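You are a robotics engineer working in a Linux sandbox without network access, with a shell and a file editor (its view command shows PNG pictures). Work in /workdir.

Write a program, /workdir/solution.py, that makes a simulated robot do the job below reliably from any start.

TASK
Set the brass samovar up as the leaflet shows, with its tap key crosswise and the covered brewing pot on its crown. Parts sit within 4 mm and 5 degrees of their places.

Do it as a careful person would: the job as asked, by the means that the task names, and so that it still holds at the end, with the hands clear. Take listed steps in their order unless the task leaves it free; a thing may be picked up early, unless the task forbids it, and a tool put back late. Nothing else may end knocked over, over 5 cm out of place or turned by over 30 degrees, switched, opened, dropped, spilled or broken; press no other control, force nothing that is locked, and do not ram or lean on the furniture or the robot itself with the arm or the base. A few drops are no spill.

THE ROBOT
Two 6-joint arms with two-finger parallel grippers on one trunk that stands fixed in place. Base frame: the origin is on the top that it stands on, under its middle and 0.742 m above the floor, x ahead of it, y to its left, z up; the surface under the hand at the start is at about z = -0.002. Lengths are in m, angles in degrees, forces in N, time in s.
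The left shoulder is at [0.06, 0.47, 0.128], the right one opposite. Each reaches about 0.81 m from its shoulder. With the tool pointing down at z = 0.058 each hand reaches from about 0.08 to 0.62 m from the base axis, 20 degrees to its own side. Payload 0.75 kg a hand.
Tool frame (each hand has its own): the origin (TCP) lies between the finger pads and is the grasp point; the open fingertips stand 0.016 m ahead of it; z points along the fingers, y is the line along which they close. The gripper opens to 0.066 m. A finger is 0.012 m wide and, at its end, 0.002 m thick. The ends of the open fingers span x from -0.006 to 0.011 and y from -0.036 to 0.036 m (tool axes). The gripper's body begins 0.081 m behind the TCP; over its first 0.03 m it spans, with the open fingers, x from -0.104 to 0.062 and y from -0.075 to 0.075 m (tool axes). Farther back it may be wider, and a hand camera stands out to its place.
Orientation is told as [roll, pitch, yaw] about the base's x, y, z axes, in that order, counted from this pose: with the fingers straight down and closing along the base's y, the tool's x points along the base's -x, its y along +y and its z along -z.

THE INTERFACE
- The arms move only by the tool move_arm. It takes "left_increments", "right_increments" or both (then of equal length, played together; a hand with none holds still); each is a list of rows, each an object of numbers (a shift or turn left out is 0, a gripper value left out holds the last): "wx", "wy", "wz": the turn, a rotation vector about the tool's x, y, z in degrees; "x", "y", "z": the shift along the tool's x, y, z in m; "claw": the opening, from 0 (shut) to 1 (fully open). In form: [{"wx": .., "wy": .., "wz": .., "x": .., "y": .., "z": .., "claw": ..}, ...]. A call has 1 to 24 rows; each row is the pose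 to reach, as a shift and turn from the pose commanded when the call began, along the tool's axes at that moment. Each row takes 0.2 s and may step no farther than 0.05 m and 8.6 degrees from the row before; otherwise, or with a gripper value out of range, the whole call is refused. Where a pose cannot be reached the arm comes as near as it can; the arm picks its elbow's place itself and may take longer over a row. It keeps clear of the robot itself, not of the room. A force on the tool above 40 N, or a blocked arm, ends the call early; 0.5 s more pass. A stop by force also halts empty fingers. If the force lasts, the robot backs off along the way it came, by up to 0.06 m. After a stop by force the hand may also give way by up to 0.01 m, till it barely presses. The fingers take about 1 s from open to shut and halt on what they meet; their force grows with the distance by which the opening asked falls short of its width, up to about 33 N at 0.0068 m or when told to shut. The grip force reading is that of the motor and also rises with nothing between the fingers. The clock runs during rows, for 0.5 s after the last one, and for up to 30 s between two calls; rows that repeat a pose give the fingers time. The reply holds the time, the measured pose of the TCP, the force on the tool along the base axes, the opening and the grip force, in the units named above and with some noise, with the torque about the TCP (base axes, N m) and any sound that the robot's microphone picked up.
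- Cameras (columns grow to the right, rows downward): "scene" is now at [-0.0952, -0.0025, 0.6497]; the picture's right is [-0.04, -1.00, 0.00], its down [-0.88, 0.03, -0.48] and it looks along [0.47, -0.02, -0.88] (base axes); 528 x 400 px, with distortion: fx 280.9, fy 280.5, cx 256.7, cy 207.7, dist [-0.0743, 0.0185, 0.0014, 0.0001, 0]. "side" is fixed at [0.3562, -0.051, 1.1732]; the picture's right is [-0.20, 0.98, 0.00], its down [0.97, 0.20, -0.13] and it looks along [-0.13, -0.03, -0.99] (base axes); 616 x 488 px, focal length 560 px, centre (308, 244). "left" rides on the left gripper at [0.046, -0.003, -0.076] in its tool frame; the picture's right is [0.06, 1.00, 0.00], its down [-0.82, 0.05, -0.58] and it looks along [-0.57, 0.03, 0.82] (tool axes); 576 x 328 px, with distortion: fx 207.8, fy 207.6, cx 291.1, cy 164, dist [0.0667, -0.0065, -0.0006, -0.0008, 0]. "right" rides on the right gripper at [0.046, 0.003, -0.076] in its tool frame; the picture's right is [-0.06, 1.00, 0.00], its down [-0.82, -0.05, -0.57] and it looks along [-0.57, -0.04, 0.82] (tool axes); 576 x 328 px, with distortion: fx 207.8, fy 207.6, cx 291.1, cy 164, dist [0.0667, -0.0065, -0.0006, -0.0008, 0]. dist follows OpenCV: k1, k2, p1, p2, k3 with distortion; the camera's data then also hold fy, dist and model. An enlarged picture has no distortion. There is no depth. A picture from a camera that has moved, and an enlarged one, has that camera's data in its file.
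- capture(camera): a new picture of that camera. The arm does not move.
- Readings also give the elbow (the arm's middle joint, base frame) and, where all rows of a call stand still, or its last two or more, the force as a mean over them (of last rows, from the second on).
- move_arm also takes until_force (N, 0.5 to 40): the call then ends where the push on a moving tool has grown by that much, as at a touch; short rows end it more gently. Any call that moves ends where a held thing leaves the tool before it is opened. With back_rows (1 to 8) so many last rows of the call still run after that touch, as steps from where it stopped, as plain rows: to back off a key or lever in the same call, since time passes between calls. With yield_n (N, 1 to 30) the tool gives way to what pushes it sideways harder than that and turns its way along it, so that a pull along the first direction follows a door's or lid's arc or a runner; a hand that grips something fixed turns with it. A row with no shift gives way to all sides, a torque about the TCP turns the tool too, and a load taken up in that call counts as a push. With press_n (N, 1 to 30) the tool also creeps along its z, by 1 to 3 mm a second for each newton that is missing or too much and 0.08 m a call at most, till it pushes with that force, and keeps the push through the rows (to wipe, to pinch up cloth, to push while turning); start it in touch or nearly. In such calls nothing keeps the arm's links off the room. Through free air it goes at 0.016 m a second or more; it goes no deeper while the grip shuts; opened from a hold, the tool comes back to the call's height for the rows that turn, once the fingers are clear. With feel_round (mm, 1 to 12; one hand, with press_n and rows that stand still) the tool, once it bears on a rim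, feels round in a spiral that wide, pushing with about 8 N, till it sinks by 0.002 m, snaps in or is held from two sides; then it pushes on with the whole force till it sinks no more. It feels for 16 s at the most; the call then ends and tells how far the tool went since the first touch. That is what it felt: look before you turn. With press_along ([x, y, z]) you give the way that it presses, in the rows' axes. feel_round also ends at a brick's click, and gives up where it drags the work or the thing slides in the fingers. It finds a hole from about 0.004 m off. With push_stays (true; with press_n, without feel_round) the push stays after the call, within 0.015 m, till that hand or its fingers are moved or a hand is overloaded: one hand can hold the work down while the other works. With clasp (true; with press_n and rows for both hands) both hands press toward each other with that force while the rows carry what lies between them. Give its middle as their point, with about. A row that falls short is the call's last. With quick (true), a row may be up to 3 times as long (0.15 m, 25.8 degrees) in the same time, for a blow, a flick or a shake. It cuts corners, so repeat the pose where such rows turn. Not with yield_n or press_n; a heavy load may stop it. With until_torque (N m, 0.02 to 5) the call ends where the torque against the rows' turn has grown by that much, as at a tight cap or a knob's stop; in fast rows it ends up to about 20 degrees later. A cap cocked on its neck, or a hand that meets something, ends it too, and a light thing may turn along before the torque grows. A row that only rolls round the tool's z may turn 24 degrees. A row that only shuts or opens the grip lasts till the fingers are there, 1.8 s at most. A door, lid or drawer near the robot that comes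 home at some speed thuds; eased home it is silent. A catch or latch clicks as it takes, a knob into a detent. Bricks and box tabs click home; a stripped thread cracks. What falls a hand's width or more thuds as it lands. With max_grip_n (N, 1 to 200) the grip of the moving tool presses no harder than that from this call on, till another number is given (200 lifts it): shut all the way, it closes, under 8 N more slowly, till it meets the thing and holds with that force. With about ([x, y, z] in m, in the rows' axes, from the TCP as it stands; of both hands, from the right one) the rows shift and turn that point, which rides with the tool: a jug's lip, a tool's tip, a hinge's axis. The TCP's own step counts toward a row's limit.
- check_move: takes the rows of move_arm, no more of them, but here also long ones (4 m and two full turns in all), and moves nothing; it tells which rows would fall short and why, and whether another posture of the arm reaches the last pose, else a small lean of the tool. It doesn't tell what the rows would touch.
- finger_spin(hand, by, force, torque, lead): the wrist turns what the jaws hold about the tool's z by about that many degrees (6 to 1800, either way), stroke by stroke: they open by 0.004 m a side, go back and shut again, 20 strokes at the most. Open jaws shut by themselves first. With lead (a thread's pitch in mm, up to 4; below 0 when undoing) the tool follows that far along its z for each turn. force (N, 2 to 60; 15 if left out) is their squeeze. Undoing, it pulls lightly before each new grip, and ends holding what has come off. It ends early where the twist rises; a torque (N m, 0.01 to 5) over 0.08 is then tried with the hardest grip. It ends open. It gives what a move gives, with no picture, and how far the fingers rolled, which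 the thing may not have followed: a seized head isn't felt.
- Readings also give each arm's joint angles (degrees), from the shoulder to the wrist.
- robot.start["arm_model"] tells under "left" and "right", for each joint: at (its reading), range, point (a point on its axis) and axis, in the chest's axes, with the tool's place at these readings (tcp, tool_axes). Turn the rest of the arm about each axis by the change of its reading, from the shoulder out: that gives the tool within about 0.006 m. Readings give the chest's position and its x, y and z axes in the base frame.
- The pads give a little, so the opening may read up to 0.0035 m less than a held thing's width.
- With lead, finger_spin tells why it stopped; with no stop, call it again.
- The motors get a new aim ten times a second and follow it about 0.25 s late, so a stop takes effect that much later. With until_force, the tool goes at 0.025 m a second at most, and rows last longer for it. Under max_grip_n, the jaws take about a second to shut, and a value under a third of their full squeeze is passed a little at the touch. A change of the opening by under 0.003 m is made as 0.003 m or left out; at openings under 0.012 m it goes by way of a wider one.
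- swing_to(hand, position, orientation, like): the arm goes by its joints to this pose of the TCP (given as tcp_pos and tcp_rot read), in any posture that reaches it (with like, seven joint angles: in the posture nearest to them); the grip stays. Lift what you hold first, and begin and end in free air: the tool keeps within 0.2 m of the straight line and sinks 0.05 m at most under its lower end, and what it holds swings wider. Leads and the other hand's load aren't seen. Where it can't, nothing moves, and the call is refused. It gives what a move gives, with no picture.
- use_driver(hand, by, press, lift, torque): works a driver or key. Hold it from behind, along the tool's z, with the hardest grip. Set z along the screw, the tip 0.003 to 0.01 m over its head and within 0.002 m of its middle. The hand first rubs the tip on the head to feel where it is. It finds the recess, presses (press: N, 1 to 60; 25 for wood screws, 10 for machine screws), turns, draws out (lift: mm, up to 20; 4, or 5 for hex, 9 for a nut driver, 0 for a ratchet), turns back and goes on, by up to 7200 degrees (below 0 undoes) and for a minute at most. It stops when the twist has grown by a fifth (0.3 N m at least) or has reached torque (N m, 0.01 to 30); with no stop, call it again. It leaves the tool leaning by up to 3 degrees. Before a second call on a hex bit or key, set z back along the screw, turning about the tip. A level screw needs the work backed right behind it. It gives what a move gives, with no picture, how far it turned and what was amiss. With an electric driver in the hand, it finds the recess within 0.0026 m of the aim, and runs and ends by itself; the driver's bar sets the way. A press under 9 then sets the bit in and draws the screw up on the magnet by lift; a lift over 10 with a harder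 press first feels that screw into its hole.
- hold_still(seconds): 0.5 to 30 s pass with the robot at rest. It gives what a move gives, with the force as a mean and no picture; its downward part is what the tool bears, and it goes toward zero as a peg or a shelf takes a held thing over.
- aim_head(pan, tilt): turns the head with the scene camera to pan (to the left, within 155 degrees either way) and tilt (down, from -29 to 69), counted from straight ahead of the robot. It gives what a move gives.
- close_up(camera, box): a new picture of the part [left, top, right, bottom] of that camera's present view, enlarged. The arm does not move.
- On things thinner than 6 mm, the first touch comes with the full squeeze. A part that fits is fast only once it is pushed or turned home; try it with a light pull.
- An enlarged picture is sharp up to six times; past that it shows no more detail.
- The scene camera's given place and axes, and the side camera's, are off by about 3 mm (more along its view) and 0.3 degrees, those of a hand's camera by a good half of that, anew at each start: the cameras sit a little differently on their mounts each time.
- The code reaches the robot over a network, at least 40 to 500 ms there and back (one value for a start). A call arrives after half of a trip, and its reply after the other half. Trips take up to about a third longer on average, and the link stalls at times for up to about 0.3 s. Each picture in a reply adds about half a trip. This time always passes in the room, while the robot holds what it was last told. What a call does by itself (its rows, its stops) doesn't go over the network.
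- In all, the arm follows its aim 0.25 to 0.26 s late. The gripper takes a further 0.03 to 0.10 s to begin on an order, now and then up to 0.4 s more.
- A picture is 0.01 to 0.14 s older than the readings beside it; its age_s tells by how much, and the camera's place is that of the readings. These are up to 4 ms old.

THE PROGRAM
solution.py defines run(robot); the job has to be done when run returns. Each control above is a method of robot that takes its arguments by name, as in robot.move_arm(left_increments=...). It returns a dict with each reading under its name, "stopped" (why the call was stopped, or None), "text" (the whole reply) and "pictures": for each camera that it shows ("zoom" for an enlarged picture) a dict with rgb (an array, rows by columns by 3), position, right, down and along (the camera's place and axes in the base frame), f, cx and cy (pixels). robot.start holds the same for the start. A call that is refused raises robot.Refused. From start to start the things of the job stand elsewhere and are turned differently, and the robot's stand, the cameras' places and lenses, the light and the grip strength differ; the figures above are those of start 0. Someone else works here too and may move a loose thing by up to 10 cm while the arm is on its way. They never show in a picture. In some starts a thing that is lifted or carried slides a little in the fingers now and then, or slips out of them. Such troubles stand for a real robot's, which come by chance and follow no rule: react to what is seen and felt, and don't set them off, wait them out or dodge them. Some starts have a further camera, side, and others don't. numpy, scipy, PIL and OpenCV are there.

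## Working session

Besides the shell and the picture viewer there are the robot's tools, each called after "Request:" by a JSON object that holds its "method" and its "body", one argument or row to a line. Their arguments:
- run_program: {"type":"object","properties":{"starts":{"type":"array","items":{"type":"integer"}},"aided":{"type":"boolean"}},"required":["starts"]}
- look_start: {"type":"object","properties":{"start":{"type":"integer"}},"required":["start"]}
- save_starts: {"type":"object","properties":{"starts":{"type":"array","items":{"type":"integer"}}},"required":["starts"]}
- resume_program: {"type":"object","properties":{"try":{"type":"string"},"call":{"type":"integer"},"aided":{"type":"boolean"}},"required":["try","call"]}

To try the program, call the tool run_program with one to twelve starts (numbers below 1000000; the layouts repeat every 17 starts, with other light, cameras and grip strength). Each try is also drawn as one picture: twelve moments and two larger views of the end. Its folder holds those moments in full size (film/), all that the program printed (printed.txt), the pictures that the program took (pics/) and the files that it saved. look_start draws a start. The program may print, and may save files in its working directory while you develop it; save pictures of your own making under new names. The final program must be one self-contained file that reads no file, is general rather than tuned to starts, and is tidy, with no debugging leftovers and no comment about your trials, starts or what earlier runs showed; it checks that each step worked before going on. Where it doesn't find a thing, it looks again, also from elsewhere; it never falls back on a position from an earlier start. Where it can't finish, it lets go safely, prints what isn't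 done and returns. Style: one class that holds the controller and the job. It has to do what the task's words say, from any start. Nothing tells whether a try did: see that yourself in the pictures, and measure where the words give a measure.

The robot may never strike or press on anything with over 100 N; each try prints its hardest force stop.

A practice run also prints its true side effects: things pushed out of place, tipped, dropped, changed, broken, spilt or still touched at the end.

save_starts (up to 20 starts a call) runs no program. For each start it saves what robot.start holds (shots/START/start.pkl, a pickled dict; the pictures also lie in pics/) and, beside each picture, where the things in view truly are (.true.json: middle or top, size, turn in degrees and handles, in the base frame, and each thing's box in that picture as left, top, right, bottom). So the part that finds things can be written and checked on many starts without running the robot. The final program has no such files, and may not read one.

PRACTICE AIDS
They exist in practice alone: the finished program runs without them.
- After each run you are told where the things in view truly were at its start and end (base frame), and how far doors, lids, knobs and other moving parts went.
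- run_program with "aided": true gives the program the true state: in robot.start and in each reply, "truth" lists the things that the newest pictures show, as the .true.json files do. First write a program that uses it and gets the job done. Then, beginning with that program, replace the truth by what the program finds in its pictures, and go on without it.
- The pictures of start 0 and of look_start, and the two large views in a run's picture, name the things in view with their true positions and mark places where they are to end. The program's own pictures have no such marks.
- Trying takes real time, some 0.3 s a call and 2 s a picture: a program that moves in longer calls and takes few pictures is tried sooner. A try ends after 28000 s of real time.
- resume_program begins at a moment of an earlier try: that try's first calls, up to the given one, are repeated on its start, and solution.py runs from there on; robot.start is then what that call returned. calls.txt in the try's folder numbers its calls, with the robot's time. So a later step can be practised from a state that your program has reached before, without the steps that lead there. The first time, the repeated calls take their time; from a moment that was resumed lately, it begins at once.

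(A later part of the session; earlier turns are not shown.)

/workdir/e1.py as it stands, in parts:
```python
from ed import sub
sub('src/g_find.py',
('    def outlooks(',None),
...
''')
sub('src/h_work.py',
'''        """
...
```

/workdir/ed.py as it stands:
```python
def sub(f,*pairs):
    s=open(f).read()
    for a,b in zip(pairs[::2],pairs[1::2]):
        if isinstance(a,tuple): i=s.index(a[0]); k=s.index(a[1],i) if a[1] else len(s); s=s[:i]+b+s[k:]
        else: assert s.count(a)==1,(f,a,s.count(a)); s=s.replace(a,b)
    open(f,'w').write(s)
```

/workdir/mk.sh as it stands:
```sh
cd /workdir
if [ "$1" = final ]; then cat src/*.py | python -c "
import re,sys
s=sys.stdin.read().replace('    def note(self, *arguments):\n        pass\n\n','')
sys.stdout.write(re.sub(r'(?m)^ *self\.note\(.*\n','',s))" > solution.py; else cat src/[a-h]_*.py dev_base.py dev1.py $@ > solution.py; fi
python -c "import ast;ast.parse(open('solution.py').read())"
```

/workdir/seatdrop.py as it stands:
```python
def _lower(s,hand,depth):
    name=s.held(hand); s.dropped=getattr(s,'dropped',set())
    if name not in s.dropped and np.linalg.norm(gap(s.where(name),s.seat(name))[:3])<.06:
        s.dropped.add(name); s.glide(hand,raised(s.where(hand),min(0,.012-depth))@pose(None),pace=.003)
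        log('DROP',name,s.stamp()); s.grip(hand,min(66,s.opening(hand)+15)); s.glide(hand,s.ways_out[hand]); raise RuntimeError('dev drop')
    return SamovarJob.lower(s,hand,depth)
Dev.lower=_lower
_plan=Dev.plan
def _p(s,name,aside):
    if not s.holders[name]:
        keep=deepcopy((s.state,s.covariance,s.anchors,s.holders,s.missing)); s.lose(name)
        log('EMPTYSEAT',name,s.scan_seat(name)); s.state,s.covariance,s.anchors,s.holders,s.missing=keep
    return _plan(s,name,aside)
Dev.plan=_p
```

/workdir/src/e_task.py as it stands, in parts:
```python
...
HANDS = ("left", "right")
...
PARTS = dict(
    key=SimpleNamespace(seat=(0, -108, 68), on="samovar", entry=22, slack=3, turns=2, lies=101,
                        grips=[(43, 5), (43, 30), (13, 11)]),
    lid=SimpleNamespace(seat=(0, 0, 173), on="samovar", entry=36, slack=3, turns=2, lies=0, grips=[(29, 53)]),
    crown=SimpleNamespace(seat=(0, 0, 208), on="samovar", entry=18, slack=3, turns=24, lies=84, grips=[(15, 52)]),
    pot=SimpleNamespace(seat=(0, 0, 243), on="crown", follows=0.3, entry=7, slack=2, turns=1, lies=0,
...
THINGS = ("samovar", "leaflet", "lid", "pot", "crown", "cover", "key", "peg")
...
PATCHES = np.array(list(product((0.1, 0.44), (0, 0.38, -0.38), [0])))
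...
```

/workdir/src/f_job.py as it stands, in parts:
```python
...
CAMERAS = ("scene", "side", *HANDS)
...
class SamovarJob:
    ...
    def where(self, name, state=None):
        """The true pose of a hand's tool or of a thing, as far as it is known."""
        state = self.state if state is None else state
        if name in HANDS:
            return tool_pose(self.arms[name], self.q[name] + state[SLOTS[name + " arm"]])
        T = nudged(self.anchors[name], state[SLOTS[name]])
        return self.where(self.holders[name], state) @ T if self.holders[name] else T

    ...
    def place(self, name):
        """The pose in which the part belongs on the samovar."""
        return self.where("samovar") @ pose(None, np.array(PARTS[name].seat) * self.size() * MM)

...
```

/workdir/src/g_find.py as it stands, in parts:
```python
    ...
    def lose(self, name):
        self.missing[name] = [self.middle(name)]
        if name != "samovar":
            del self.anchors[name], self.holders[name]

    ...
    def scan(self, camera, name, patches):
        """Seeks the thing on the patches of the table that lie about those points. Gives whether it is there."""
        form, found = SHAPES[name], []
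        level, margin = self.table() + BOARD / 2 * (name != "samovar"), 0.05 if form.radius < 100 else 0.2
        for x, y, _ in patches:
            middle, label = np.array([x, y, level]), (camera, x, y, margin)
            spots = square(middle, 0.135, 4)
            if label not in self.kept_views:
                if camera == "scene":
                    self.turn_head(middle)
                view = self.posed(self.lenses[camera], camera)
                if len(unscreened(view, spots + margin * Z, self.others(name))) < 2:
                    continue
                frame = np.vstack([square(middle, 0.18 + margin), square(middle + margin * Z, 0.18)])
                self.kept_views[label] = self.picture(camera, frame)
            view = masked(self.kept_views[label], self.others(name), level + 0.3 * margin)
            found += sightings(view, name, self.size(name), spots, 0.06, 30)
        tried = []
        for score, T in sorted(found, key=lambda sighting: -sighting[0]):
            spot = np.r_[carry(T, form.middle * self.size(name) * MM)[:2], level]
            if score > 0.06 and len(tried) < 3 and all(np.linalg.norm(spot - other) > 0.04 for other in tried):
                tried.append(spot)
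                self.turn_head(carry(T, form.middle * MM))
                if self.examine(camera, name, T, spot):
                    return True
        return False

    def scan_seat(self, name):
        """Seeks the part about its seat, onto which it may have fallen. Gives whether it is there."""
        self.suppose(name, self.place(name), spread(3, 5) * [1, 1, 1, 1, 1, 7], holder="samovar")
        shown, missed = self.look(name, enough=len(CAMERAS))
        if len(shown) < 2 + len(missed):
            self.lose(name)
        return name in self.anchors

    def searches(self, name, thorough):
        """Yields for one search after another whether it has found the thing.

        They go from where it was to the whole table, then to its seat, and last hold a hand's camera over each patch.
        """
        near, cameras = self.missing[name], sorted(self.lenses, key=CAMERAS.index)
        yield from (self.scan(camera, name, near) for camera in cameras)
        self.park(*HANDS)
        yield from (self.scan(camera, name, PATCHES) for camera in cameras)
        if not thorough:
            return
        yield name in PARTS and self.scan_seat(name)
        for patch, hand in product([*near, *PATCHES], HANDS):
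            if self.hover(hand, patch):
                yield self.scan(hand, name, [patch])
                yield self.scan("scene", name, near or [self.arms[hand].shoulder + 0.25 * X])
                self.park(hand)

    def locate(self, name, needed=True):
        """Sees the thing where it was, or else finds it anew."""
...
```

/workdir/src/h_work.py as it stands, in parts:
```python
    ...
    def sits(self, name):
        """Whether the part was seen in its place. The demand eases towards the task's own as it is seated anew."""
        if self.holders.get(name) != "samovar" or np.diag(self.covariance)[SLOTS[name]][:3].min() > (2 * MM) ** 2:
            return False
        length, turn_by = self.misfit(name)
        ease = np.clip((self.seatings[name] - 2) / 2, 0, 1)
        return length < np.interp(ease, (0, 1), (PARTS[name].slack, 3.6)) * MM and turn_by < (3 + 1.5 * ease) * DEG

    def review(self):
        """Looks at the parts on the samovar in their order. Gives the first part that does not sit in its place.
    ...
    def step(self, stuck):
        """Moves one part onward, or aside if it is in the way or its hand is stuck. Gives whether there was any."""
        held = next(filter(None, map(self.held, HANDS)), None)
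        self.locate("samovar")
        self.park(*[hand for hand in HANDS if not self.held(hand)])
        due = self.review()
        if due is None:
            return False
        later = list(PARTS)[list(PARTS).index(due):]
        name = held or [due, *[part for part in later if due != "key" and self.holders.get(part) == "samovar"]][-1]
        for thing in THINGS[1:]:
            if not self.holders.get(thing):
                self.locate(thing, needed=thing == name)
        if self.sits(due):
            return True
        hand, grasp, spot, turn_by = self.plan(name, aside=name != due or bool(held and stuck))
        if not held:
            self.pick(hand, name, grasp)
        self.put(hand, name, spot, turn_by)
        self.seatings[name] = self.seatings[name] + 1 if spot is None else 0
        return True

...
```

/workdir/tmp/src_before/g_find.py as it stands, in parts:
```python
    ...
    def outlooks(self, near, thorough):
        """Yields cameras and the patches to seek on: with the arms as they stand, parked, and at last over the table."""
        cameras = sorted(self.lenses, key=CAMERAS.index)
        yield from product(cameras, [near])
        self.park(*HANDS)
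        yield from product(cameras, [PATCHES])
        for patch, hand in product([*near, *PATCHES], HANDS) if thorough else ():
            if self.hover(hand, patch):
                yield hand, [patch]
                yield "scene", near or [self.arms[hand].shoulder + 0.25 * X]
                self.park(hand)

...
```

```bash
cd /workdir && sed -n '/def best_fit/,/def note/p' src/f_job.py; cat dev_base.py dev1.py; cat lg.sh; cat ed.py; ls runs 2>/dev/null | tail -5; ls
```

```text
    def best_fit(self, view, name):
        """The fit of the thing in the view that suits both the picture and the estimate best."""
        T, size = self.where(name), self.size(name)
        slopes, doubt = self.doubt(view.camera, name)
        options = fits(view, SHAPES[name], T, size, doubt)
        least = np.interp(widest(doubt[:3, :3]), (0.002, 0.006), (0.55, 0.65))
        for found in options:
            noise = np.linalg.inv(found.information + np.diag(np.r_[spread(50, 60), 0.5] ** -2))
            found.surprise = np.r_[gap(found.T, T), found.size - size] + noise @ found.pull
            found.slopes, found.weights = slopes, np.linalg.inv(doubt + noise)
            found.odd = found.surprise @ found.weights @ found.surprise
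            found.sound = found.odd < 30 and found.match > least
        return max(options, key=lambda found: found.match - 0.002 * min(found.odd, 50))

    def loosen(self, name, camera):
        """Allows for a knock to the thing, for its pivoting in the fingers, and for a near arm's giving way."""
        holder = self.holders[name]
        self.widen(name, spread(4, 5) if holder in HANDS else spread(8, 12, upright=name not in PARTS))
        if holder in HANDS:
            pivot = np.r_[np.cross(Y, self.anchors[name][:3, 3] - PAD), Y] * 25 * DEG
            self.covariance[SLOTS[name], SLOTS[name]] += np.outer(pivot, pivot)
        for hand in set(HANDS) & ({camera} ^ {holder}):
            if np.linalg.norm(self.where(hand)[:3, 3] - self.middle(name)) < 0.25:
                self.widen(hand + " arm", JOINT_ERRORS / 4)

    def observe(self, view, name, widely=False):
        """Fits the thing in the view where it is supposed to be, or else farther about, and takes that in.

        Gives how well it shows: above zero if it does, zero if that is unclear, and below zero if it is not there.
        """
        view = self.posed(view, view.camera)
        if name == "fingers":
            view.screens = []
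        best = self.best_fit(view, name)
        if widely and not (best.sound and best.match > 0.78):
            covariance = self.covariance.copy()
            self.loosen(name, view.camera)
            moved = self.best_fit(view, name)
            better = moved.match > best.match + 0.1 and moved.match * moved.lines > best.match * best.lines
            if moved.sound and moved.match > 0.68 and (better or best.odd >= 30):
                self.note("MOVED", name, view.camera, best.match, moved.match, moved.surprise[:6] / spread(1, 1))
                best = moved
            else:
                self.covariance = covariance
        self.note("fit", view, name, best)
        if not best.sound:
            return min(best.match - 0.4, 0.0)
        gain = self.covariance @ best.slopes.T @ best.weights
        self.state += gain @ best.surprise
        self.covariance -= gain @ best.slopes @ self.covariance
        self.covariance = (self.covariance + self.covariance.T) / 2
        self.note("fit", view, name, best, True)
        return best.match

    def check_turn(self, name, views):
        """Corrects a thing's turn by its tap, knobs, spout or handles, for its round lines fit at any turn."""
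        if name not in ("samovar", "lid", "pot") or not views:
            return
        T, period = self.where(name), np.pi if name == "lid" else 2 * np.pi
        views, turns = [self.posed(view, view.camera) for view in views], wrap(np.arange(0, period, 3 * DEG), period)

        @lru_cache(None)
        def score(a):
            return sum(support(view, SHAPES[name], T @ pose(about(2, a)), self.size()) for view in views)

        if name in self.missing or score(0) < max(map(score, turns[5::11])) + 15:
            best = max(turns, key=score)
            self.note("     scanned", name, best / DEG, score(best) - score(0))
            if score(best) > max(map(score, turns[[0, 1, -1]])) + (3 if name in self.missing else 15):
                self.note("TURNED", name, best / DEG, score(best) - score(0))
                errors = spread(2, 3, upright=name not in PARTS)
                self.suppose(name, T @ pose(about(2, best)), errors, self.holders[name])
                for view in views:
                    self.observe(view, name)

    def note(self, *arguments):


cv2.setNumThreads(1)
import pickle, time, traceback, builtins
NAMES={'brass charcoal samovar':'samovar','brass tap key':'key','samovar ring lid':'lid','samovar crown':'crown','small brewing pot':'pot','brewing pot cover':'cover','samovar leaflet':'leaflet','samovar lid board':'lidboard','teapot board':'potboard'}
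np.set_printoptions(precision=1,suppress=True,linewidth=200)
LOG=open('log.txt','w',buffering=1)
def log(*a): builtins.print(*a,file=LOG)
def print(*a): builtins.print(*a); log('##',*a)
U=np.r_[[MM]*3,[DEG]*3]
MID={'samovar':(0,-22,113),'key':(0,0,29),'lid':(0,0,18.5),'crown':(0,0,21),'pot':(0,0,33),'cover':(0,0,15),'leaflet':(0,96.5,131)}
class Dev(SamovarJob):
    def __init__(s,robot):
        s.truth={}; s.moves=[]; s.cmd={}; s.calls=0; s.views=[]
        super().__init__(robot)
        s.cmd={h:tool_pose(s.arms[h],s.q[h]) for h in HANDS}
    def take_in(s,reply):
        s.calls+=1
        for t in reply.get('truth') or []:
            n=NAMES.get(t['name'],t['name']); s.truth[n]=dict(t,call=s.calls)
        return super().take_in(reply)
    def stamp(s): return f"[{s.calls-1} t={s.reading['clock']:.0f}]"
    def move(s,hand,rows,**k):
        r=rows[-1]; q0=s.q[hand]
        s.cmd[hand]=s.cmd[hand]@pose(turn(np.array([r.get(a,0) for a in('wx','wy','wz')])*DEG),[r.get(a,0) for a in 'xyz'])
        try: super().move(hand,rows,**k)
        finally:
            s.moves.append(dict(hand=hand,n=len(rows),q0=q0,q=s.q[hand],cmd=joints_for(s.arms[hand],s.cmd[hand]),slack=s.arms[hand].slack.copy(),held=s.held(hand),clock=s.reading['clock'],force=s.reading[hand+'_contact_force'],stopped=s.reading['stopped'],call=s.calls-1))
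            extra=[l for l in s.reading['text'].split('\n') if 'sound' in l.lower() or 'hear' in l.lower() or 'micro' in l.lower()]
            if extra: log('  SOUND',s.stamp(),extra)
    def terr(s,name,age=1):
        t=s.truth.get(name)
        if not t or t['call']<s.calls-age or name not in s.anchors or name not in MID: return ''
        T=s.where(name); c=carry(T,np.array(MID[name])*s.size(name)*MM)
        return f"err={(c-t['centre'])/MM} yaw={wrap(heading(T[:3,0])/DEG-t['yaw'],360 if name in('pot','samovar') else 180):.0f} tilt={angle(T[:3,2],Z)/DEG:.0f}/{t['tilt']}"
    def picture(s,camera,points):
        v=super().picture(camera,points); v.drawn=[]; v.fits=[]
        s.views.append(dict(call=s.calls-1,camera=camera,drawn=v.drawn,fits=v.fits,f=v.f,c=v.c,size=v.size,cast=v.cast,q=dict(s.q),jpg=cv2.imencode('.jpg',v.rgb[...,::-1],[1,93])[1])); return v
    def note(s,kind,*a):
        if kind=='fit':
            view,name,found=a[:3]
            if len(a)>3: log(f"     see {name:8s}{view.camera:6s} {s.stamp()} m={found.match:.2f} n={found.lines} chi={found.odd:.0f} d={found.surprise/np.r_[U,.01]} {s.terr(name)}")
            else:
                if name not in s.missing and (found.match<.6 or found.odd>40): log(f"    MISS {name:8s}{view.camera:6s} {s.stamp()} m={found.match:.2f} n={found.lines} chi={found.odd:.0f} d={found.surprise/np.r_[U,.01]} {s.terr(name)}")
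                if hasattr(view,'drawn') and found.lines: view.drawn.append((name,found.match,shown_lines(view,SHAPES[name],found.T,found.size)[1].astype(np.float16)))
                if hasattr(view,'drawn'): view.fits.append(dict(name=name,prior=s.where(name),size=s.size(name),T=view.T,found=found.T,match=found.match,screens=[(next((k for k,f in SHAPES.items() if f is form),None) or form.opening,T,z) for form,T,z in view.screens]))
        elif kind=='plan':
            name,cost,(hand,g,spot,tb)=a; log(f"PLAN {name} {s.stamp()} cost={cost:.1f} {hand} heading={HEADINGS[g[0]]/DEG:.0f} tilt={TILTS[g[1]]/DEG:.0f} spot={None if spot is None else spot[:3,3]/MM} turn={tb/DEG:.0f}")
        elif kind=='gripped':
            name,hand,T=a; log(f"  gripped {name} {s.stamp()} width={s.reading[hand+'_grip_width']/MM:.1f} force={s.reading[hand+'_finger_force']} off={gap(s.where(hand),T)/U}")
        elif kind=='examined': log(f"   examined {a[0]} {a[1]} {s.stamp()} {a[2]/MM}",' '.join(f'{m:.2f}' for m in a[3]))
        elif kind=='found':
            T=s.where(a[0]); log(f"FOUND {a[0]} {s.stamp()} at {carry(T,np.array(MID.get(a[0],(0,0,0)))*s.size(a[0])*MM)/MM} yaw={heading(T[:3,0])/DEG:.0f} tilt={angle(T[:3,2],Z)/DEG:.0f} size={s.size():.3f} {s.terr(a[0],99)}")
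        elif kind=='lower': log(f"     lower {s.stamp()} asked,went,depth={np.array(a)/MM}")
        elif kind in('entry','down','seen','released'): log(f"  {kind} {a[0]} {s.stamp()} {a[1]/U} size={s.size():.3f}")
        else: log(kind,s.stamp(),*a)
    def plan(s,name,aside):
        s.states=getattr(s,'states',[])+[dict(call=s.calls-1,name=name,aside=aside,**deepcopy({k:getattr(s,k) for k in('q','arms','anchors','holders','ways_out','mounts','casts','misgivings','seatings','missing','state')}),widths={h:s.reading[h+'_grip_width'] for h in HANDS})]
        return super().plan(name,aside)
    def dump(s):
        pics=s.views
        pickle.dump(dict(moves=s.moves,pics=pics,states=getattr(s,"states",[])),open('log.pkl','wb'))
    def report(s):
        for n in PARTS:
            if n in s.anchors: l,a=s.misfit(n); log(f'final {n} {l/MM:.1f}mm {a/DEG:.1f}deg',gap(inverse(s.where("samovar"))@s.where(n),pose(None,np.array(PARTS[n].seat)*s.size()*MM))/U)
_hs=hand_shape
def hand_shape(o):
    f=_hs(o); f.opening=int(o); return f
def run(robot):
    j=Dev(robot)
    try: j.run()
    except Exception: log(traceback.format_exc()); print('crash')
    j.report(); log('cpu',round(time.process_time()),'pics',len(j.views)); j.dump()
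grep -v '     see\|   examined\|     lower\|     trim\|     scanned\|^FOUND.*t=[0-9]\{1,2\}\]\|MISS.*m=0.[4-9].*chi=[0-9] \|^  down\|^  seen' runs/${1/_/_start}/log.txt | cut -c1-${2:-150}
def sub(f,*pairs):
    s=open(f).read()
    for a,b in zip(pairs[::2],pairs[1::2]):
        if isinstance(a,tuple): i=s.index(a[0]); k=s.index(a[1],i) if a[1] else len(s); s=s[:i]+b+s[k:]
        else: assert s.count(a)==1,(f,a,s.count(a)); s=s.replace(a,b)
    open(f,'w').write(s)
022_start219
022_start220
022_start221
023_start1
023_start8
P.pkl
aided1.py
aided_base.py
cal.pkl
dev1.py
dev_base.py
devlib.py
drop.py
e1.py
ed.py
exp1.py
exp2.py
exp3.py
exp4.py
exp5.py
exp6.py
exp7.py
exp8.py
lg.sh
lib.py
log.txt
mk.sh
mont.py
mv.py
noside.py
parm.py
pics
rect.py
refine.py
rep.py
runs
seatdrop.py
shots
show.py
solution.py
src
st.py
start0
t1.py
t10.py
t11.py
t12.py
t13.py
t14.py
t15.py
t16.py
t17.py
t17b.py
t18.py
t19.py
t2.py
t20.py
t21.py
t22.py
t23.py
t24.py
t25.py
t26.py
t27.py
t28.py
t29.py
t3.py
t30.py
t31.py
t32.py
t33.py
t4.py
t5.py
t6.py
t7.py
t8.py
t9.py
tmp
```

```bash
cd /workdir && cat src/b_shapes.py | sed -n 1,330p
```

```text
def make_shapes():
    """The things at their nominal size. The samovar's tap points along -y, and the pot's spout along x."""
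    both = (1, -1)
    body = [
        lathe([(0, 13), (43, 13), (31, 21), (31, 43), (59, 63), (73, 99.6), (75, 129.6), (67, 166.5), (66, 167),
               (66, 180), (62.8, 180), (62.8, 166), (70, 128), (52, 67), (0, 67)], [5, 6, 7, 9, 10], BRASS, step=4),
        lathe([(21.3, 67), (21.3, 223), (19.8, 226.2), (18.5, 226.2), (18.5, 67)], [2, 3], OTHER, step=2.5),
        lathe([(0, 46), (4, 46), (5, 58), (10.4, 66), (10.4, 90), (6.8, 90), (6.8, 67), (0, 67)], [4, 5], BRASS,
              at=(0, -108, 0), step=1.5),
        rod((0, -60, 78), (0, -95, 78), 5.8, BRASS, step=3),
        plate([(-51.3, -51.3, 10.5), (51.3, -51.3, 10.5), (51.3, 51.3, 10.5), (-51.3, 51.3, 10.5)], (0, 0, 2.5), BRASS,
              step=6),
        *[rod((100 * s, -28.8, 152), (100 * s, 28.8, 152), 6.6, BLACK, (1, 2), step=2.5) for s in both],
        *[rod((66 * s, 25 * t, 142), (88 * s, 25 * t, 142), 2.8, BRASS, step=6) for s in both for t in both]]
    key = [
        lathe([(0, 0), (4, 0), (5.4, 3), (5.4, 22), (8.95, 22), (8.95, 25), (5, 28), (0, 28)], [1, 4, 5], BRASS,
              step=1.2),
        plate([(-5.2, 0, 28), (5.2, 0, 28), (15, 0, 36), (15, 0, 48), (0, 0, 58), (-15, 0, 48), (-15, 0, 36)],
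              (0, -2.5, 0), BRASS, [((7, 0, 41), 3.9), ((-7, 0, 41), 3.9), ((0, 0, 50), 2.9)], step=1.5)]
    lid = [
        lathe([(57, 7), (57, 0), (60, 0), (60, 7), (67.9, 7), (67.9, 10), (26.45, 20), (26.45, 35), (22.45, 35),
               (22.45, 17), (57, 7)], [2, 4, 5, 6, 7, 8, 9], BRASS, step=3),
        *[lathe([(5, 13), (7.75, 21), (7.75, 32.5), (4.5, 37), (0, 37)], [0, 3], BLACK, at=(50 * s, 0, 0))
          for s in both]]
    crown = [lathe([(22.4, 0), (25.8, 0), (25.8, 22), (29, 29), (29, 42), (26, 42), (26, 29), (22.4, 22), (22.4, 0)],
                   [0, 1, 3, 4, 5, 6, 7], BRASS)]
    spout = [((40, 0, 23.6), 7.2), ((55.5, 0, 31.6), 5.7), ((59.8, 0, 50), 4.7), ((70, 0, 60), 3.9)]
    handle = [(-38, 0, 47.6), (-56.6, 0, 51.4), (-65.1, 0, 46.7), (-66.6, 0, 34.5), (-58.7, 0, 24.5), (-40, 0, 21.2)]
    pot = [
        lathe([(0, 0), (22.8, 0), (22.8, 5.3), (34, 12), (41.5, 27), (40, 41.8), (24.5, 55), (24.5, 61), (24.5, 64.8),
               (24.5, 66), (20.8, 66), (20.8, 55), (37, 40), (30, 12), (0, 8)], [1, 4, 5, 6, 7, 8, 9, 10, 11],
              [WHITE] * 4 + [BLUE, WHITE, WHITE, BLUE, WHITE, WHITE] + [OTHER] * 4, step=2.5),
        *[rod(a, b, r, WHITE, (2,) if b == spout[-1][0] else (), r_end)
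          for (a, r), (b, r_end) in zip(spout, spout[1:])],
        *[rod(a, b, 3.9, WHITE) for a, b in zip(handle, handle[1:])]]
    cover = [lathe([(0, 0), (17.5, 0), (20, 3.4), (20, 7), (25.45, 7), (25.45, 10), (6, 15), (7.3, 18.5), (7.3, 27),
                    (4, 30), (0, 30)], [1, 4, 5, 6, 8, 9], [WHITE] * 6 + [BLUE] * 4, step=1.5)]
    up, out = np.array([0, 0.502, 0.865]), np.array([0, -0.865, 0.502])
    prints = [(-151, 194, 26, BRASS), (50, 60, 24, BRASS), (150.5, 72.5, 32, BRASS), (151, 201, 15, BRASS),
              (120, 283, 12, WHITE), (185, 200, 12, WHITE), (-185, 85, 12, WHITE), (-20, 70, 12, WHITE)]
    leaflet = [
        plate([u * X + v * up + 6 * Z for u, v in ((-210, 0), (210, 0), (210, 301), (-210, 301))],
              0.5 * out, OTHER, step=6),
        *[lathe([(r, 0.6), (0, 0.7)], [0] * (r > 30), colour, u * X + v * up + 6 * Z, out, 3)
          for u, v, r, colour in prints]]
    peg = [lathe([(0, 0), (13.6, 0), (13.6, 24), (6, 24), (6, 4), (0, 4)], [1, 2, 3], [BRASS] * 3 + [OTHER] * 2,
                 step=1.5)]
    fingers = [line for s in both for line in (
        wire((8, 33.2 * s, 15.7), (-1.3, 32.9 * s, 14.7), (-24, 39.3 * s, -43.4), step=1.5),
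        wire((8.3, 34.6 * s, 15.1), (18.5, 49.9 * s, -28.5), step=1.5))]
    upper_arm = [box((-20, 20), (-20, 20), (120, 270)), box((-22, 80), (-42, 42), (265, 325))]
    forearm = [box((-18, 18), (-18, 18), (0, 160)), box((-24, 24), (-32, 32), (150, 305))]
    stand = [rod((0, 0, 0), (0, 0, 105), 52, BLACK, step=6), rod((0, 0, 105), (-190, 0, 560), 19, BLACK, step=6),
             box((-190, -80), (-65, 65), (600, 710))]
    for y in (470, -470):
        stand += [rod((60, y, 0), (60, y, 150), 68, BLACK, step=6), box((-140, 160), (y - 100, y + 100), (0, 12)),
                  box((-130, 0), (y - 50, y + 50), (12, 65))]
    return {name: shape(*pieces) for name, pieces in dict(
        samovar=body, key=key, lid=lid, crown=crown, pot=pot, cover=cover, leaflet=leaflet, peg=peg, fingers=fingers,
        upper_arm=upper_arm, forearm=forearm, stand=stand).items()}


@lru_cache(None)
def hand_shape(opening):
    """The hand in its tool frame, open by so many mm."""
    finger = np.array([(8, 0, 15.7), (-1.3, 0, 14.7), (8, 2.5, 15.7), (-1.3, 2.5, 14.7),
                       (22, 6.1, -40), (22, 23, -40), (-27.5, 7.5, -53), (-27.5, 25, -53),
                       (-20, 8.7, -64), (-20, 25, -64), (22, 8.7, -64), (22, 25, -64)])
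    pieces = [box((-37, 29), (-75, 75), (-106, -76)), box((38, 60), (-12, 12), (-95, -72)),
              box((-117, -40), (-22, 22), (-139, -92)), box((-40, 35), (-35, 35), (-230, -100))]
    for s in (1, -1):
        span = s * (opening / 2 + np.array([6, 27]))
        pieces += [block((finger + (0, opening / 2, 0)) * (1, s, 1)), box((18, 30), span, (-64, -40)),
                   box((-20, 18), span - s * np.array([10, 0]), (-80, -64))]
    return shape(*pieces)


SHAPES = make_shapes()
```

```bash
cd /workdir && sh lg.sh 023_1 | grep -v MISS | head -70
```

```text
EMPTYSEAT key False
PLAN key [49 t=10] cost=5.3 left heading=270 tilt=20 spot=None turn=180
  gripped key [61 t=154] width=27.4 force=29.5 off=[ 0.9  1.3 -0.9  0.3 -0.   0.2]
  entry key [77 t=171] [ 0.3  0.3 24.2  0.1  0.1 -0.2] size=0.944
DROP key [78 t=176]
## Setback: dev drop.
FOUND key [149 t=193] at [230.3  73.   85.8] yaw=-89 tilt=1 size=0.944 err=[ 0.3 -8.  -0.2] yaw=-1 tilt=1/0
EMPTYSEAT lid False
PLAN lid [165 t=193] cost=4.9 left heading=0 tilt=-20 spot=None turn=180
  gripped lid [175 t=337] width=51.5 force=28.4 off=[-0.8 -1.  -0.7 -0.1  0.2  0.1]
  entry lid [196 t=364] [-0.2  0.3 36.8  0.4  0.3 -0.3] size=0.945
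DROP lid [197 t=366]
## Setback: dev drop.
FOUND lid [244 t=386] at [333.   72.  175.1] yaw=-92 tilt=0 size=0.946 err=[ 1.  -9.   0.1] yaw=0 tilt=0/0
EMPTYSEAT crown False
PLAN crown [264 t=386] cost=4.7 right heading=90 tilt=50 spot=None turn=75
  gripped crown [275 t=454] width=51.5 force=28.9 off=[ 0.5  1.1  1.5  0.1 -0.4  0.1]
  entry crown [294 t=480] [ 0.5 -0.4 21.   0.1  0.  -0.1] size=0.943
DROP crown [295 t=481]
## Setback: dev drop.
FOUND crown [327 t=498] at [299.4  50.7  25.7] yaw=90 tilt=80 size=0.943 err=[ -32.6  -28.3 -185.3] yaw=0 tilt=80/0
EMPTYSEAT crown True
PLAN crown [332 t=498] cost=inf left heading=0 tilt=-170 spot=None turn=0
## Setback: no hand can move the crown.
MOVED [342 t=498] crown scene 0.31342825293540955 0.7294301390647888 [ -4.8  -2.7  -3.1  33.6 -13.3   9.6]
MOVED [344 t=498] crown right 0.2517473101615906 0.7293500304222107 [ 7.4 -2.5 -3.7 -1.  14.3  3.2]
EMPTYSEAT crown True
PLAN crown [349 t=498] cost=inf left heading=0 tilt=-170 spot=None turn=0
## Setback: no hand can move the crown.
MOVED [359 t=498] crown scene 0.3503144681453705 0.6873810887336731 [ -4.7   4.   -2.1   3.  -14.9   2.2]
MOVED [361 t=498] crown right 0.1833508163690567 0.788669228553772 [ 3.8 -0.6  6.5 -0.2 14.7 -0.6]
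EMPTYSEAT crown True
PLAN crown [366 t=498] cost=inf left heading=0 tilt=-170 spot=None turn=0
## Setback: no hand can move the crown.
FOUND samovar [370 t=498] at [311.4  72.7 101.3] yaw=-91 tilt=0 size=0.943 err=[ 0.4 -7.3  0.3] yaw=-0 tilt=0/0
FOUND leaflet [379 t=498] at [ 598.  -173.2  122.5] yaw=-87 tilt=0 size=0.943 err=[-0.  -8.2 -3.5] yaw=-0 tilt=0/0
FOUND pot [384 t=498] at [ 408.1 -297.6   34.4] yaw=-9 tilt=0 size=0.943 err=[-2.9 -5.6  0.4] yaw=-0 tilt=0/0
FOUND crown [450 t=722] at [332.2  74.3 210.9] yaw=-97 tilt=0 size=0.943 err=[ 0.2 -4.7 -0.1] yaw=-7 tilt=0/0
FOUND cover [457 t=743] at [ 242.6 -331.1   15.1] yaw=-1 tilt=29 size=0.943 err=[-3.4 -4.1  1.1] yaw=82 tilt=29/30
FOUND peg [463 t=757] at [231.8 300.6   3.9] yaw=0 tilt=0 size=0.943 
EMPTYSEAT pot False
PLAN pot [484 t=776] cost=4.0 right heading=105 tilt=70 spot=None turn=0
  gripped pot [492 t=798] width=46.1 force=28.5 off=[ 0.   0.9  1.2  0.6  0.1 -0. ]
  entry pot [515 t=839] [ 0.1  0.  11.   0.1  0.2  0.1] size=0.943
DROP pot [516 t=840]
## Setback: dev drop.
FOUND crown [623 t=1080] at [299.7  53.5  21.1] yaw=-91 tilt=99 size=0.943 err=[ -32.3  -25.5 -189.9] yaw=-1 tilt=99/0
EMPTYSEAT crown False
PLAN crown [628 t=1080] cost=inf left heading=0 tilt=-170 spot=None turn=0
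## Setback: no hand can move the crown.
MOVED [671 t=1262] crown right 0.5078485608100891 0.716323971748352 [-0.  -4.7  2.4 19.3  1.4  2.7]
MOVED [672 t=1262] crown left 0.8645346760749817 0.8313955664634705 [  4.1  19.  -28.9 -21.2  -2.6  -3.9]
EMPTYSEAT crown False
PLAN crown [681 t=1278] cost=inf left heading=0 tilt=-170 spot=None turn=0
## Setback: no hand can move the crown.
MOVED [728 t=1443] crown right 0.530508279800415 0.7237092852592468 [ 0.8  0.5  0.6  0.1  3.1 -0.5]
EMPTYSEAT crown False
PLAN crown [738 t=1458] cost=inf left heading=0 tilt=-170 spot=None turn=0
## Setback: no hand can move the crown.
FOUND samovar [742 t=1458] at [310.9  74.9 101.7] yaw=-91 tilt=0 size=0.943 err=[-0.1 -5.1  0.7] yaw=-0 tilt=0/0
FOUND leaflet [753 t=1486] at [ 596.6 -171.6  123.2] yaw=-87 tilt=0 size=0.943 
FOUND crown [893 t=1894] at [302.6  46.5  23.5] yaw=179 tilt=92 size=0.943 err=[ -29.4  -32.5 -187.5] yaw=-85 tilt=92/0
FOUND cover [902 t=1906] at [ 242.3 -328.5   15.9] yaw=0 tilt=30 size=0.943 err=[-3.7 -1.5  1.9] yaw=83 tilt=30/30
FOUND peg [907 t=1924] at [232.1 302.1   1.7] yaw=1 tilt=0 size=0.943 
EMPTYSEAT crown False
PLAN crown [909 t=1924] cost=inf left heading=0 tilt=-170 spot=None turn=0
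## Setback: no hand can move the crown.
EMPTYSEAT crown False
PLAN crown [996 t=2121] cost=inf left heading=0 tilt=-170 spot=None turn=0
## Setback: no hand can move the crown.
```

```bash
cd /workdir && rm -rf tmp/src_before && cp -r src tmp/src_before && cat > tmp/e.py <<'EOF'
import sys; sys.path.insert(0,'/workdir')
from ed import sub
sub('src/g_find.py',
'''            if score > 0.06 and len(tried) < 3 and all(np.linalg.norm(spot - other) > 0.04 for other in tried):
                tried.append(spot)
''','''            new = all(np.linalg.norm(spot - other) > 0.04 for other in tried)
            in_foot = name != "samovar" and np.linalg.norm(spot - self.where("samovar")[:3, 3]) < 0.055
            if score > 0.06 and len(tried) < 3 and new and not in_foot:
                tried.append(spot)
''',
'''        They go from where it was to the whole table, then to its seat, and last hold a hand's camera over each patch.
        """
        near, cameras = self.missing[name], sorted(self.lenses, key=CAMERAS.index)
''','''        They go from its seat and where it was to the whole table, and last hold a hand's camera over each patch.
        """
        near, cameras = self.missing[name], sorted(self.lenses, key=CAMERAS.index)
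        if name in PARTS and (thorough or any(np.hypot(*(spot - self.place(name)[:3, 3])[:2]) < 0.07 for spot in near)):
            yield self.scan_seat(name)
''',
'''        if not thorough:
            return
        yield name in PARTS and self.scan_seat(name)
        for patch, hand in product([*near, *PATCHES], HANDS):
''','''        for patch, hand in product([*near, *PATCHES], HANDS) if thorough else ():
''')
sub('src/h_work.py',
'''        due = self.review()
        if due is None:
            return False
''','''        for thing in THINGS[1:]:
            if not self.holders.get(thing):
                self.locate(thing, needed=False)
        if (due := self.review()) is None:
            return False
''',
'''        for thing in THINGS[1:]:
            if not self.holders.get(thing):
                self.locate(thing, needed=thing == name)
        if self.sits(due):
''','''        if not self.holders.get(name):
            self.locate(name)
        if self.sits(due):
''')
EOF
python tmp/e.py && sh mk.sh seatdrop.py && awk 'length>120' src/*.py
```

```text
(no output)
```

```bash
cd /workdir && cat > tmp/e.py <<'EOF'
import sys; sys.path.insert(0,'/workdir')
from ed import sub
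sub('src/g_find.py',
'''        if len(shown) < 2 + len(missed):
            self.lose(name)
''','''        if len(shown) < 2 + len(missed):
            del self.anchors[name], self.holders[name]
''')
EOF
python tmp/e.py && sh mk.sh seatdrop.py
```

```text
(no output)
```

Request:
{"method": "run_program", "body": {
  "starts": [1,8],
  "aided": true
}}

```text
start 1: the program ran to its end; ended at 658 s after 390 calls; force stops 0; side effects: none; picture: runs/024_start1/film.png
truly, at the start (base frame, m): brass charcoal samovar middle [0.311, 0.08, 0.101], turned -91.0 degrees; brass tap key middle [0.167, 0.134, 0.021], turned 147.0 degrees; samovar ring lid middle [0.346, 0.284, 0.02], turned -164.0 degrees; samovar crown middle [0.393, -0.107, 0.02], turned 112.0 degrees; small brewing pot middle [0.411, -0.292, 0.034], turned -9.0 degrees; brewing pot cover middle [0.246, -0.327, 0.014], turned 97.0 degrees; teapot board middle [0.335, -0.219, -0.002], turned -87.0 degrees; samovar lid board middle [0.298, 0.358, 0.009], turned -72.0 degrees; samovar leaflet middle [0.598, -0.165, 0.126], turned -87.0 degrees
truly, at the end (base frame, m): brass charcoal samovar middle [0.311, 0.08, 0.101], turned -91.0 degrees; brass tap key middle [0.23, 0.081, 0.086], turned 90.0 degrees; samovar ring lid middle [0.332, 0.078, 0.175], turned -91.0 degrees; samovar crown middle [0.332, 0.08, 0.211], turned 95.0 degrees; small brewing pot middle [0.332, 0.08, 0.255], turned -90.0 degrees; brewing pot cover middle [0.332, 0.081, 0.294], turned -155.0 degrees; samovar lid board middle [0.298, 0.358, 0.009], turned -73.0 degrees; teapot board middle [0.335, -0.219, -0.002], turned -87.0 degrees
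Setback: dev drop.
Setback: dev drop.
Setback: the crown is no longer where it was.
Setback: dev drop.
Setback: dev drop.
Setback: dev drop.
The samovar is set up.

start 8: the program ran to its end; ended at 950 s after 502 calls; force stops 0; side effects: none; picture: runs/024_start8/film.png
truly, at the start (base frame, m): brass charcoal samovar middle [0.305, -0.046, 0.107], turned -110.0 degrees; brass tap key middle [0.129, 0.173, 0.027], turned 173.0 degrees; samovar ring lid middle [0.362, 0.251, 0.026], turned -12.0 degrees; samovar crown middle [0.098, -0.13, 0.02], turned 65.0 degrees; small brewing pot middle [0.336, -0.437, 0.036], turned -92.0 degrees; brewing pot cover middle [0.383, -0.273, 0.023], turned 32.0 degrees; teapot board middle [0.286, -0.332, 0.004], turned -87.0 degrees; samovar lid board middle [0.317, 0.304, 0.016], turned -83.0 degrees; samovar leaflet middle [0.544, -0.344, 0.133], turned -95.0 degrees
truly, at the end (base frame, m): brass charcoal samovar middle [0.305, -0.046, 0.107], turned -110.0 degrees; brass tap key middle [0.228, -0.018, 0.092], turned 70.0 degrees; samovar ring lid middle [0.324, -0.052, 0.182], turned -111.0 degrees; samovar crown middle [0.323, -0.053, 0.217], turned 72.0 degrees; small brewing pot middle [0.322, -0.053, 0.262], turned -111.0 degrees; brewing pot cover middle [0.323, -0.052, 0.301], turned -38.0 degrees; teapot board middle [0.286, -0.332, 0.004], turned -87.0 degrees; samovar lid board middle [0.317, 0.304, 0.016], turned -83.0 degrees; samovar leaflet middle [0.544, -0.344, 0.133], turned -95.0 degrees
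Setback: dev drop.
Setback: the right hand's camera does not show the key.
Setback: dev drop.
Setback: dev drop.
Setback: dev drop.
Setback: dev drop.
The samovar is set up.
```

```bash
cd /workdir && sh lg.sh 024_1 130 | grep -v 'MISS\|EMPTYSEAT\|entry\|gripped'; echo; sh lg.sh 024_8 130 | grep -v 'MISS\|EMPTYSEAT\|entry'| head -40
```

```text
PLAN key [50 t=10] cost=5.3 left heading=270 tilt=20 spot=None turn=180
DROP key [81 t=182]
## Setback: dev drop.
FOUND key [100 t=199] at [230.4  72.6  85.7] yaw=-91 tilt=1 size=0.944 err=[ 0.4 -8.4 -0.3] yaw=-1 tilt=1/0
PLAN lid [109 t=199] cost=4.9 left heading=0 tilt=-20 spot=None turn=180
DROP lid [143 t=263]
## Setback: dev drop.
FOUND lid [157 t=284] at [333.5  69.9 175.3] yaw=-91 tilt=0 size=0.945 err=[ 1.5 -8.1  0.3] yaw=-0 tilt=0/0
PLAN crown [171 t=284] cost=4.7 right heading=90 tilt=50 spot=None turn=105
## Setback: the crown is no longer where it was.
FOUND crown [188 t=325] at [411.2 -50.1  15.6] yaw=-1 tilt=0 size=0.944 err=[-0.8 -7.1  1.6] yaw=70 tilt=0/0
PLAN crown [200 t=325] cost=5.3 right heading=105 tilt=40 spot=None turn=60
DROP crown [238 t=406]
## Setback: dev drop.
FOUND samovar [246 t=413] at [311.6  72.9 101.8] yaw=-91 tilt=0 size=0.943 err=[ 0.6 -7.1  0.8] yaw=-0 tilt=0/0
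FOUND leaflet [253 t=436] at [ 599.5 -174.   122. ] yaw=-87 tilt=0 size=0.943 err=[ 1.5 -9.  -4. ] yaw=-0 tilt=0/0
TURNED [258 t=436] pot -173.99999999999997 211.53500843048096
FOUND pot [258 t=436] at [ 408.3 -297.6   34.8] yaw=-9 tilt=0 size=0.943 err=[-2.7 -5.6  0.8] yaw=-0 tilt=0/0
FOUND crown [261 t=436] at [332.5  73.  211. ] yaw=-65 tilt=0 size=0.943 err=[ 1.5 -7.   0. ] yaw=20 tilt=0/0
FOUND cover [266 t=436] at [ 244.9 -331.5   15.1] yaw=-32 tilt=29 size=0.943 err=[-1.1 -4.5  1.1] yaw=51 tilt=29/30
FOUND peg [270 t=436] at [232.4 299.3   3.1] yaw=-1 tilt=0 size=0.943 
PLAN pot [282 t=436] cost=4.0 right heading=105 tilt=70 spot=None turn=0
DROP pot [310 t=544]
## Setback: dev drop.
FOUND pot [324 t=562] at [332.9  74.1 255.8] yaw=-90 tilt=0 size=0.943 err=[ 0.9 -5.9  0.8] yaw=-0 tilt=0/0
PLAN cover [338 t=562] cost=7.1 right heading=135 tilt=-70 spot=None turn=165
DROP cover [366 t=628]
## Setback: dev drop.
FOUND cover [380 t=646] at [333.3  74.5 294.7] yaw=-60 tilt=0 size=0.944 err=[ 1.3 -6.5  0.7] yaw=-85 tilt=0/0
## The samovar is set up.
final key 0.8mm 0.8deg [ 0.7  0.4 -0.2  0.2 -0.1  0.8]
final lid 1.4mm 0.2deg [ 1.1  0.8 -0.1  0.   0.1  0.2]
final crown 0.5mm 0.1deg [-0.5 -0.2  0.1  0.1  0.1 32. ]
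final pot 1.4mm 1.2deg [-1.4  0.4  0.2 -0.   0.1  1.2]
final cover 1.6mm 0.1deg [-1.6  0.3  0.2  0.1  0.  30.9]
cpu 339 pics 262

PLAN key [54 t=53] cost=5.0 left heading=270 tilt=-10 spot=None turn=0
  gripped key [65 t=179] width=27.3 force=33.0 off=[-0.2  1.  -1.2 -0.   0.2  0.5]
DROP key [90 t=222]
## Setback: dev drop.
FOUND key [117 t=259] at [229.3 -23.1  92.1] yaw=-114 tilt=0 size=0.950 err=[ 1.3 -5.1  0.1] yaw=-0 tilt=0/0
PLAN key [124 t=259] cost=5.5 right heading=270 tilt=-20 spot=None turn=0
## Setback: the right hand's camera does not show the key.
PLAN key [157 t=325] cost=5.5 left heading=270 tilt=-20 spot=None turn=0
  gripped key [169 t=360] width=27.3 force=32.7 off=[ 0.3  0.5 -0.5  0.1  0.2 -0.3]
  released key [196 t=404] [-2.6  1.   0.8  1.4  3.2  0.3] size=0.950
PLAN lid [224 t=432] cost=6.2 left heading=30 tilt=-40 spot=None turn=180
  gripped lid [238 t=478] width=51.3 force=32.9 off=[ 0.9 -1.3 -0.8 -0.1  0.  -0.1]
DROP lid [261 t=521]
## Setback: dev drop.
FOUND lid [278 t=547] at [326.1 -56.7 180.4] yaw=-111 tilt=0 size=0.950 err=[ 2.1 -4.7 -1.6] yaw=-0 tilt=0/0
PLAN crown [299 t=571] cost=4.8 right heading=210 tilt=-20 spot=None turn=105
  gripped crown [311 t=610] width=52.0 force=32.7 off=[-0.1  0.  -0.5 -0.1 -0.  -0.3]
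DROP crown [329 t=641]
## Setback: dev drop.
FOUND crown [347 t=662] at [324.8 -56.7 218.4] yaw=-105 tilt=0 size=0.949 err=[ 1.8 -2.7  1.4] yaw=3 tilt=0/0
PLAN pot [366 t=683] cost=4.0 right heading=165 tilt=20 spot=None turn=0
  gripped pot [373 t=713] width=46.1 force=32.0 off=[ 0.6  0.9 -0.4  0.3  0.1 -0.1]
DROP pot [401 t=763]
## Setback: dev drop.
FOUND pot [415 t=780] at [325.  -55.7 262.2] yaw=-111 tilt=0 size=0.950 err=[ 3.  -2.7  0.2] yaw=0 tilt=0/0
PLAN cover [434 t=801] cost=7.7 right heading=345 tilt=-40 spot=None turn=315
  gripped cover [444 t=838] width=12.7 force=33.1 off=[ 1.2  1.   0.5  0.   0.  -0. ]
DROP cover [464 t=879]
## Setback: dev drop.
FOUND samovar [472 t=886] at [306.2 -49.6 107.5] yaw=-111 tilt=0 size=0.950 err=[ 1.2 -3.6  0.5] yaw=-1 tilt=0/0
FOUND leaflet [480 t=911] at [ 545.9 -350.5  128.6] yaw=-95 tilt=0 size=0.950 err=[ 1.9 -6.5 -4.4] yaw=-0 tilt=0/0
FOUND cover [484 t=911] at [325.  -56.1 301.2] yaw=-111 tilt=0 size=0.950 err=[ 2.  -4.1  0.2] yaw=-73 tilt=0/0
FOUND peg [491 t=928] at [243.5 263.6   8.9] yaw=-0 tilt=0 size=0.950 
## The samovar is set up.
final key 0.8mm 0.9deg [ 0.2 -0.6  0.5 -0.8  0.   0.4]
final lid 1.4mm 0.7deg [-1.3 -0.6  0.1 -0.2  0.  -0.7]
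final crown 0.7mm 0.2deg [ 0.6 -0.4  0.1 -0.2  0.   5.3]
final pot 1.5mm 0.6deg [-0.5 -1.4 -0.1 -0.1  0.  -0.5]
final cover 1.1mm 0.1deg [-0.3 -1.1 -0.1 -0.   0.1  5.3]
cpu 334 pics 286
```

```bash
cd /workdir && sh mk.sh
```

```text
(no output)
```

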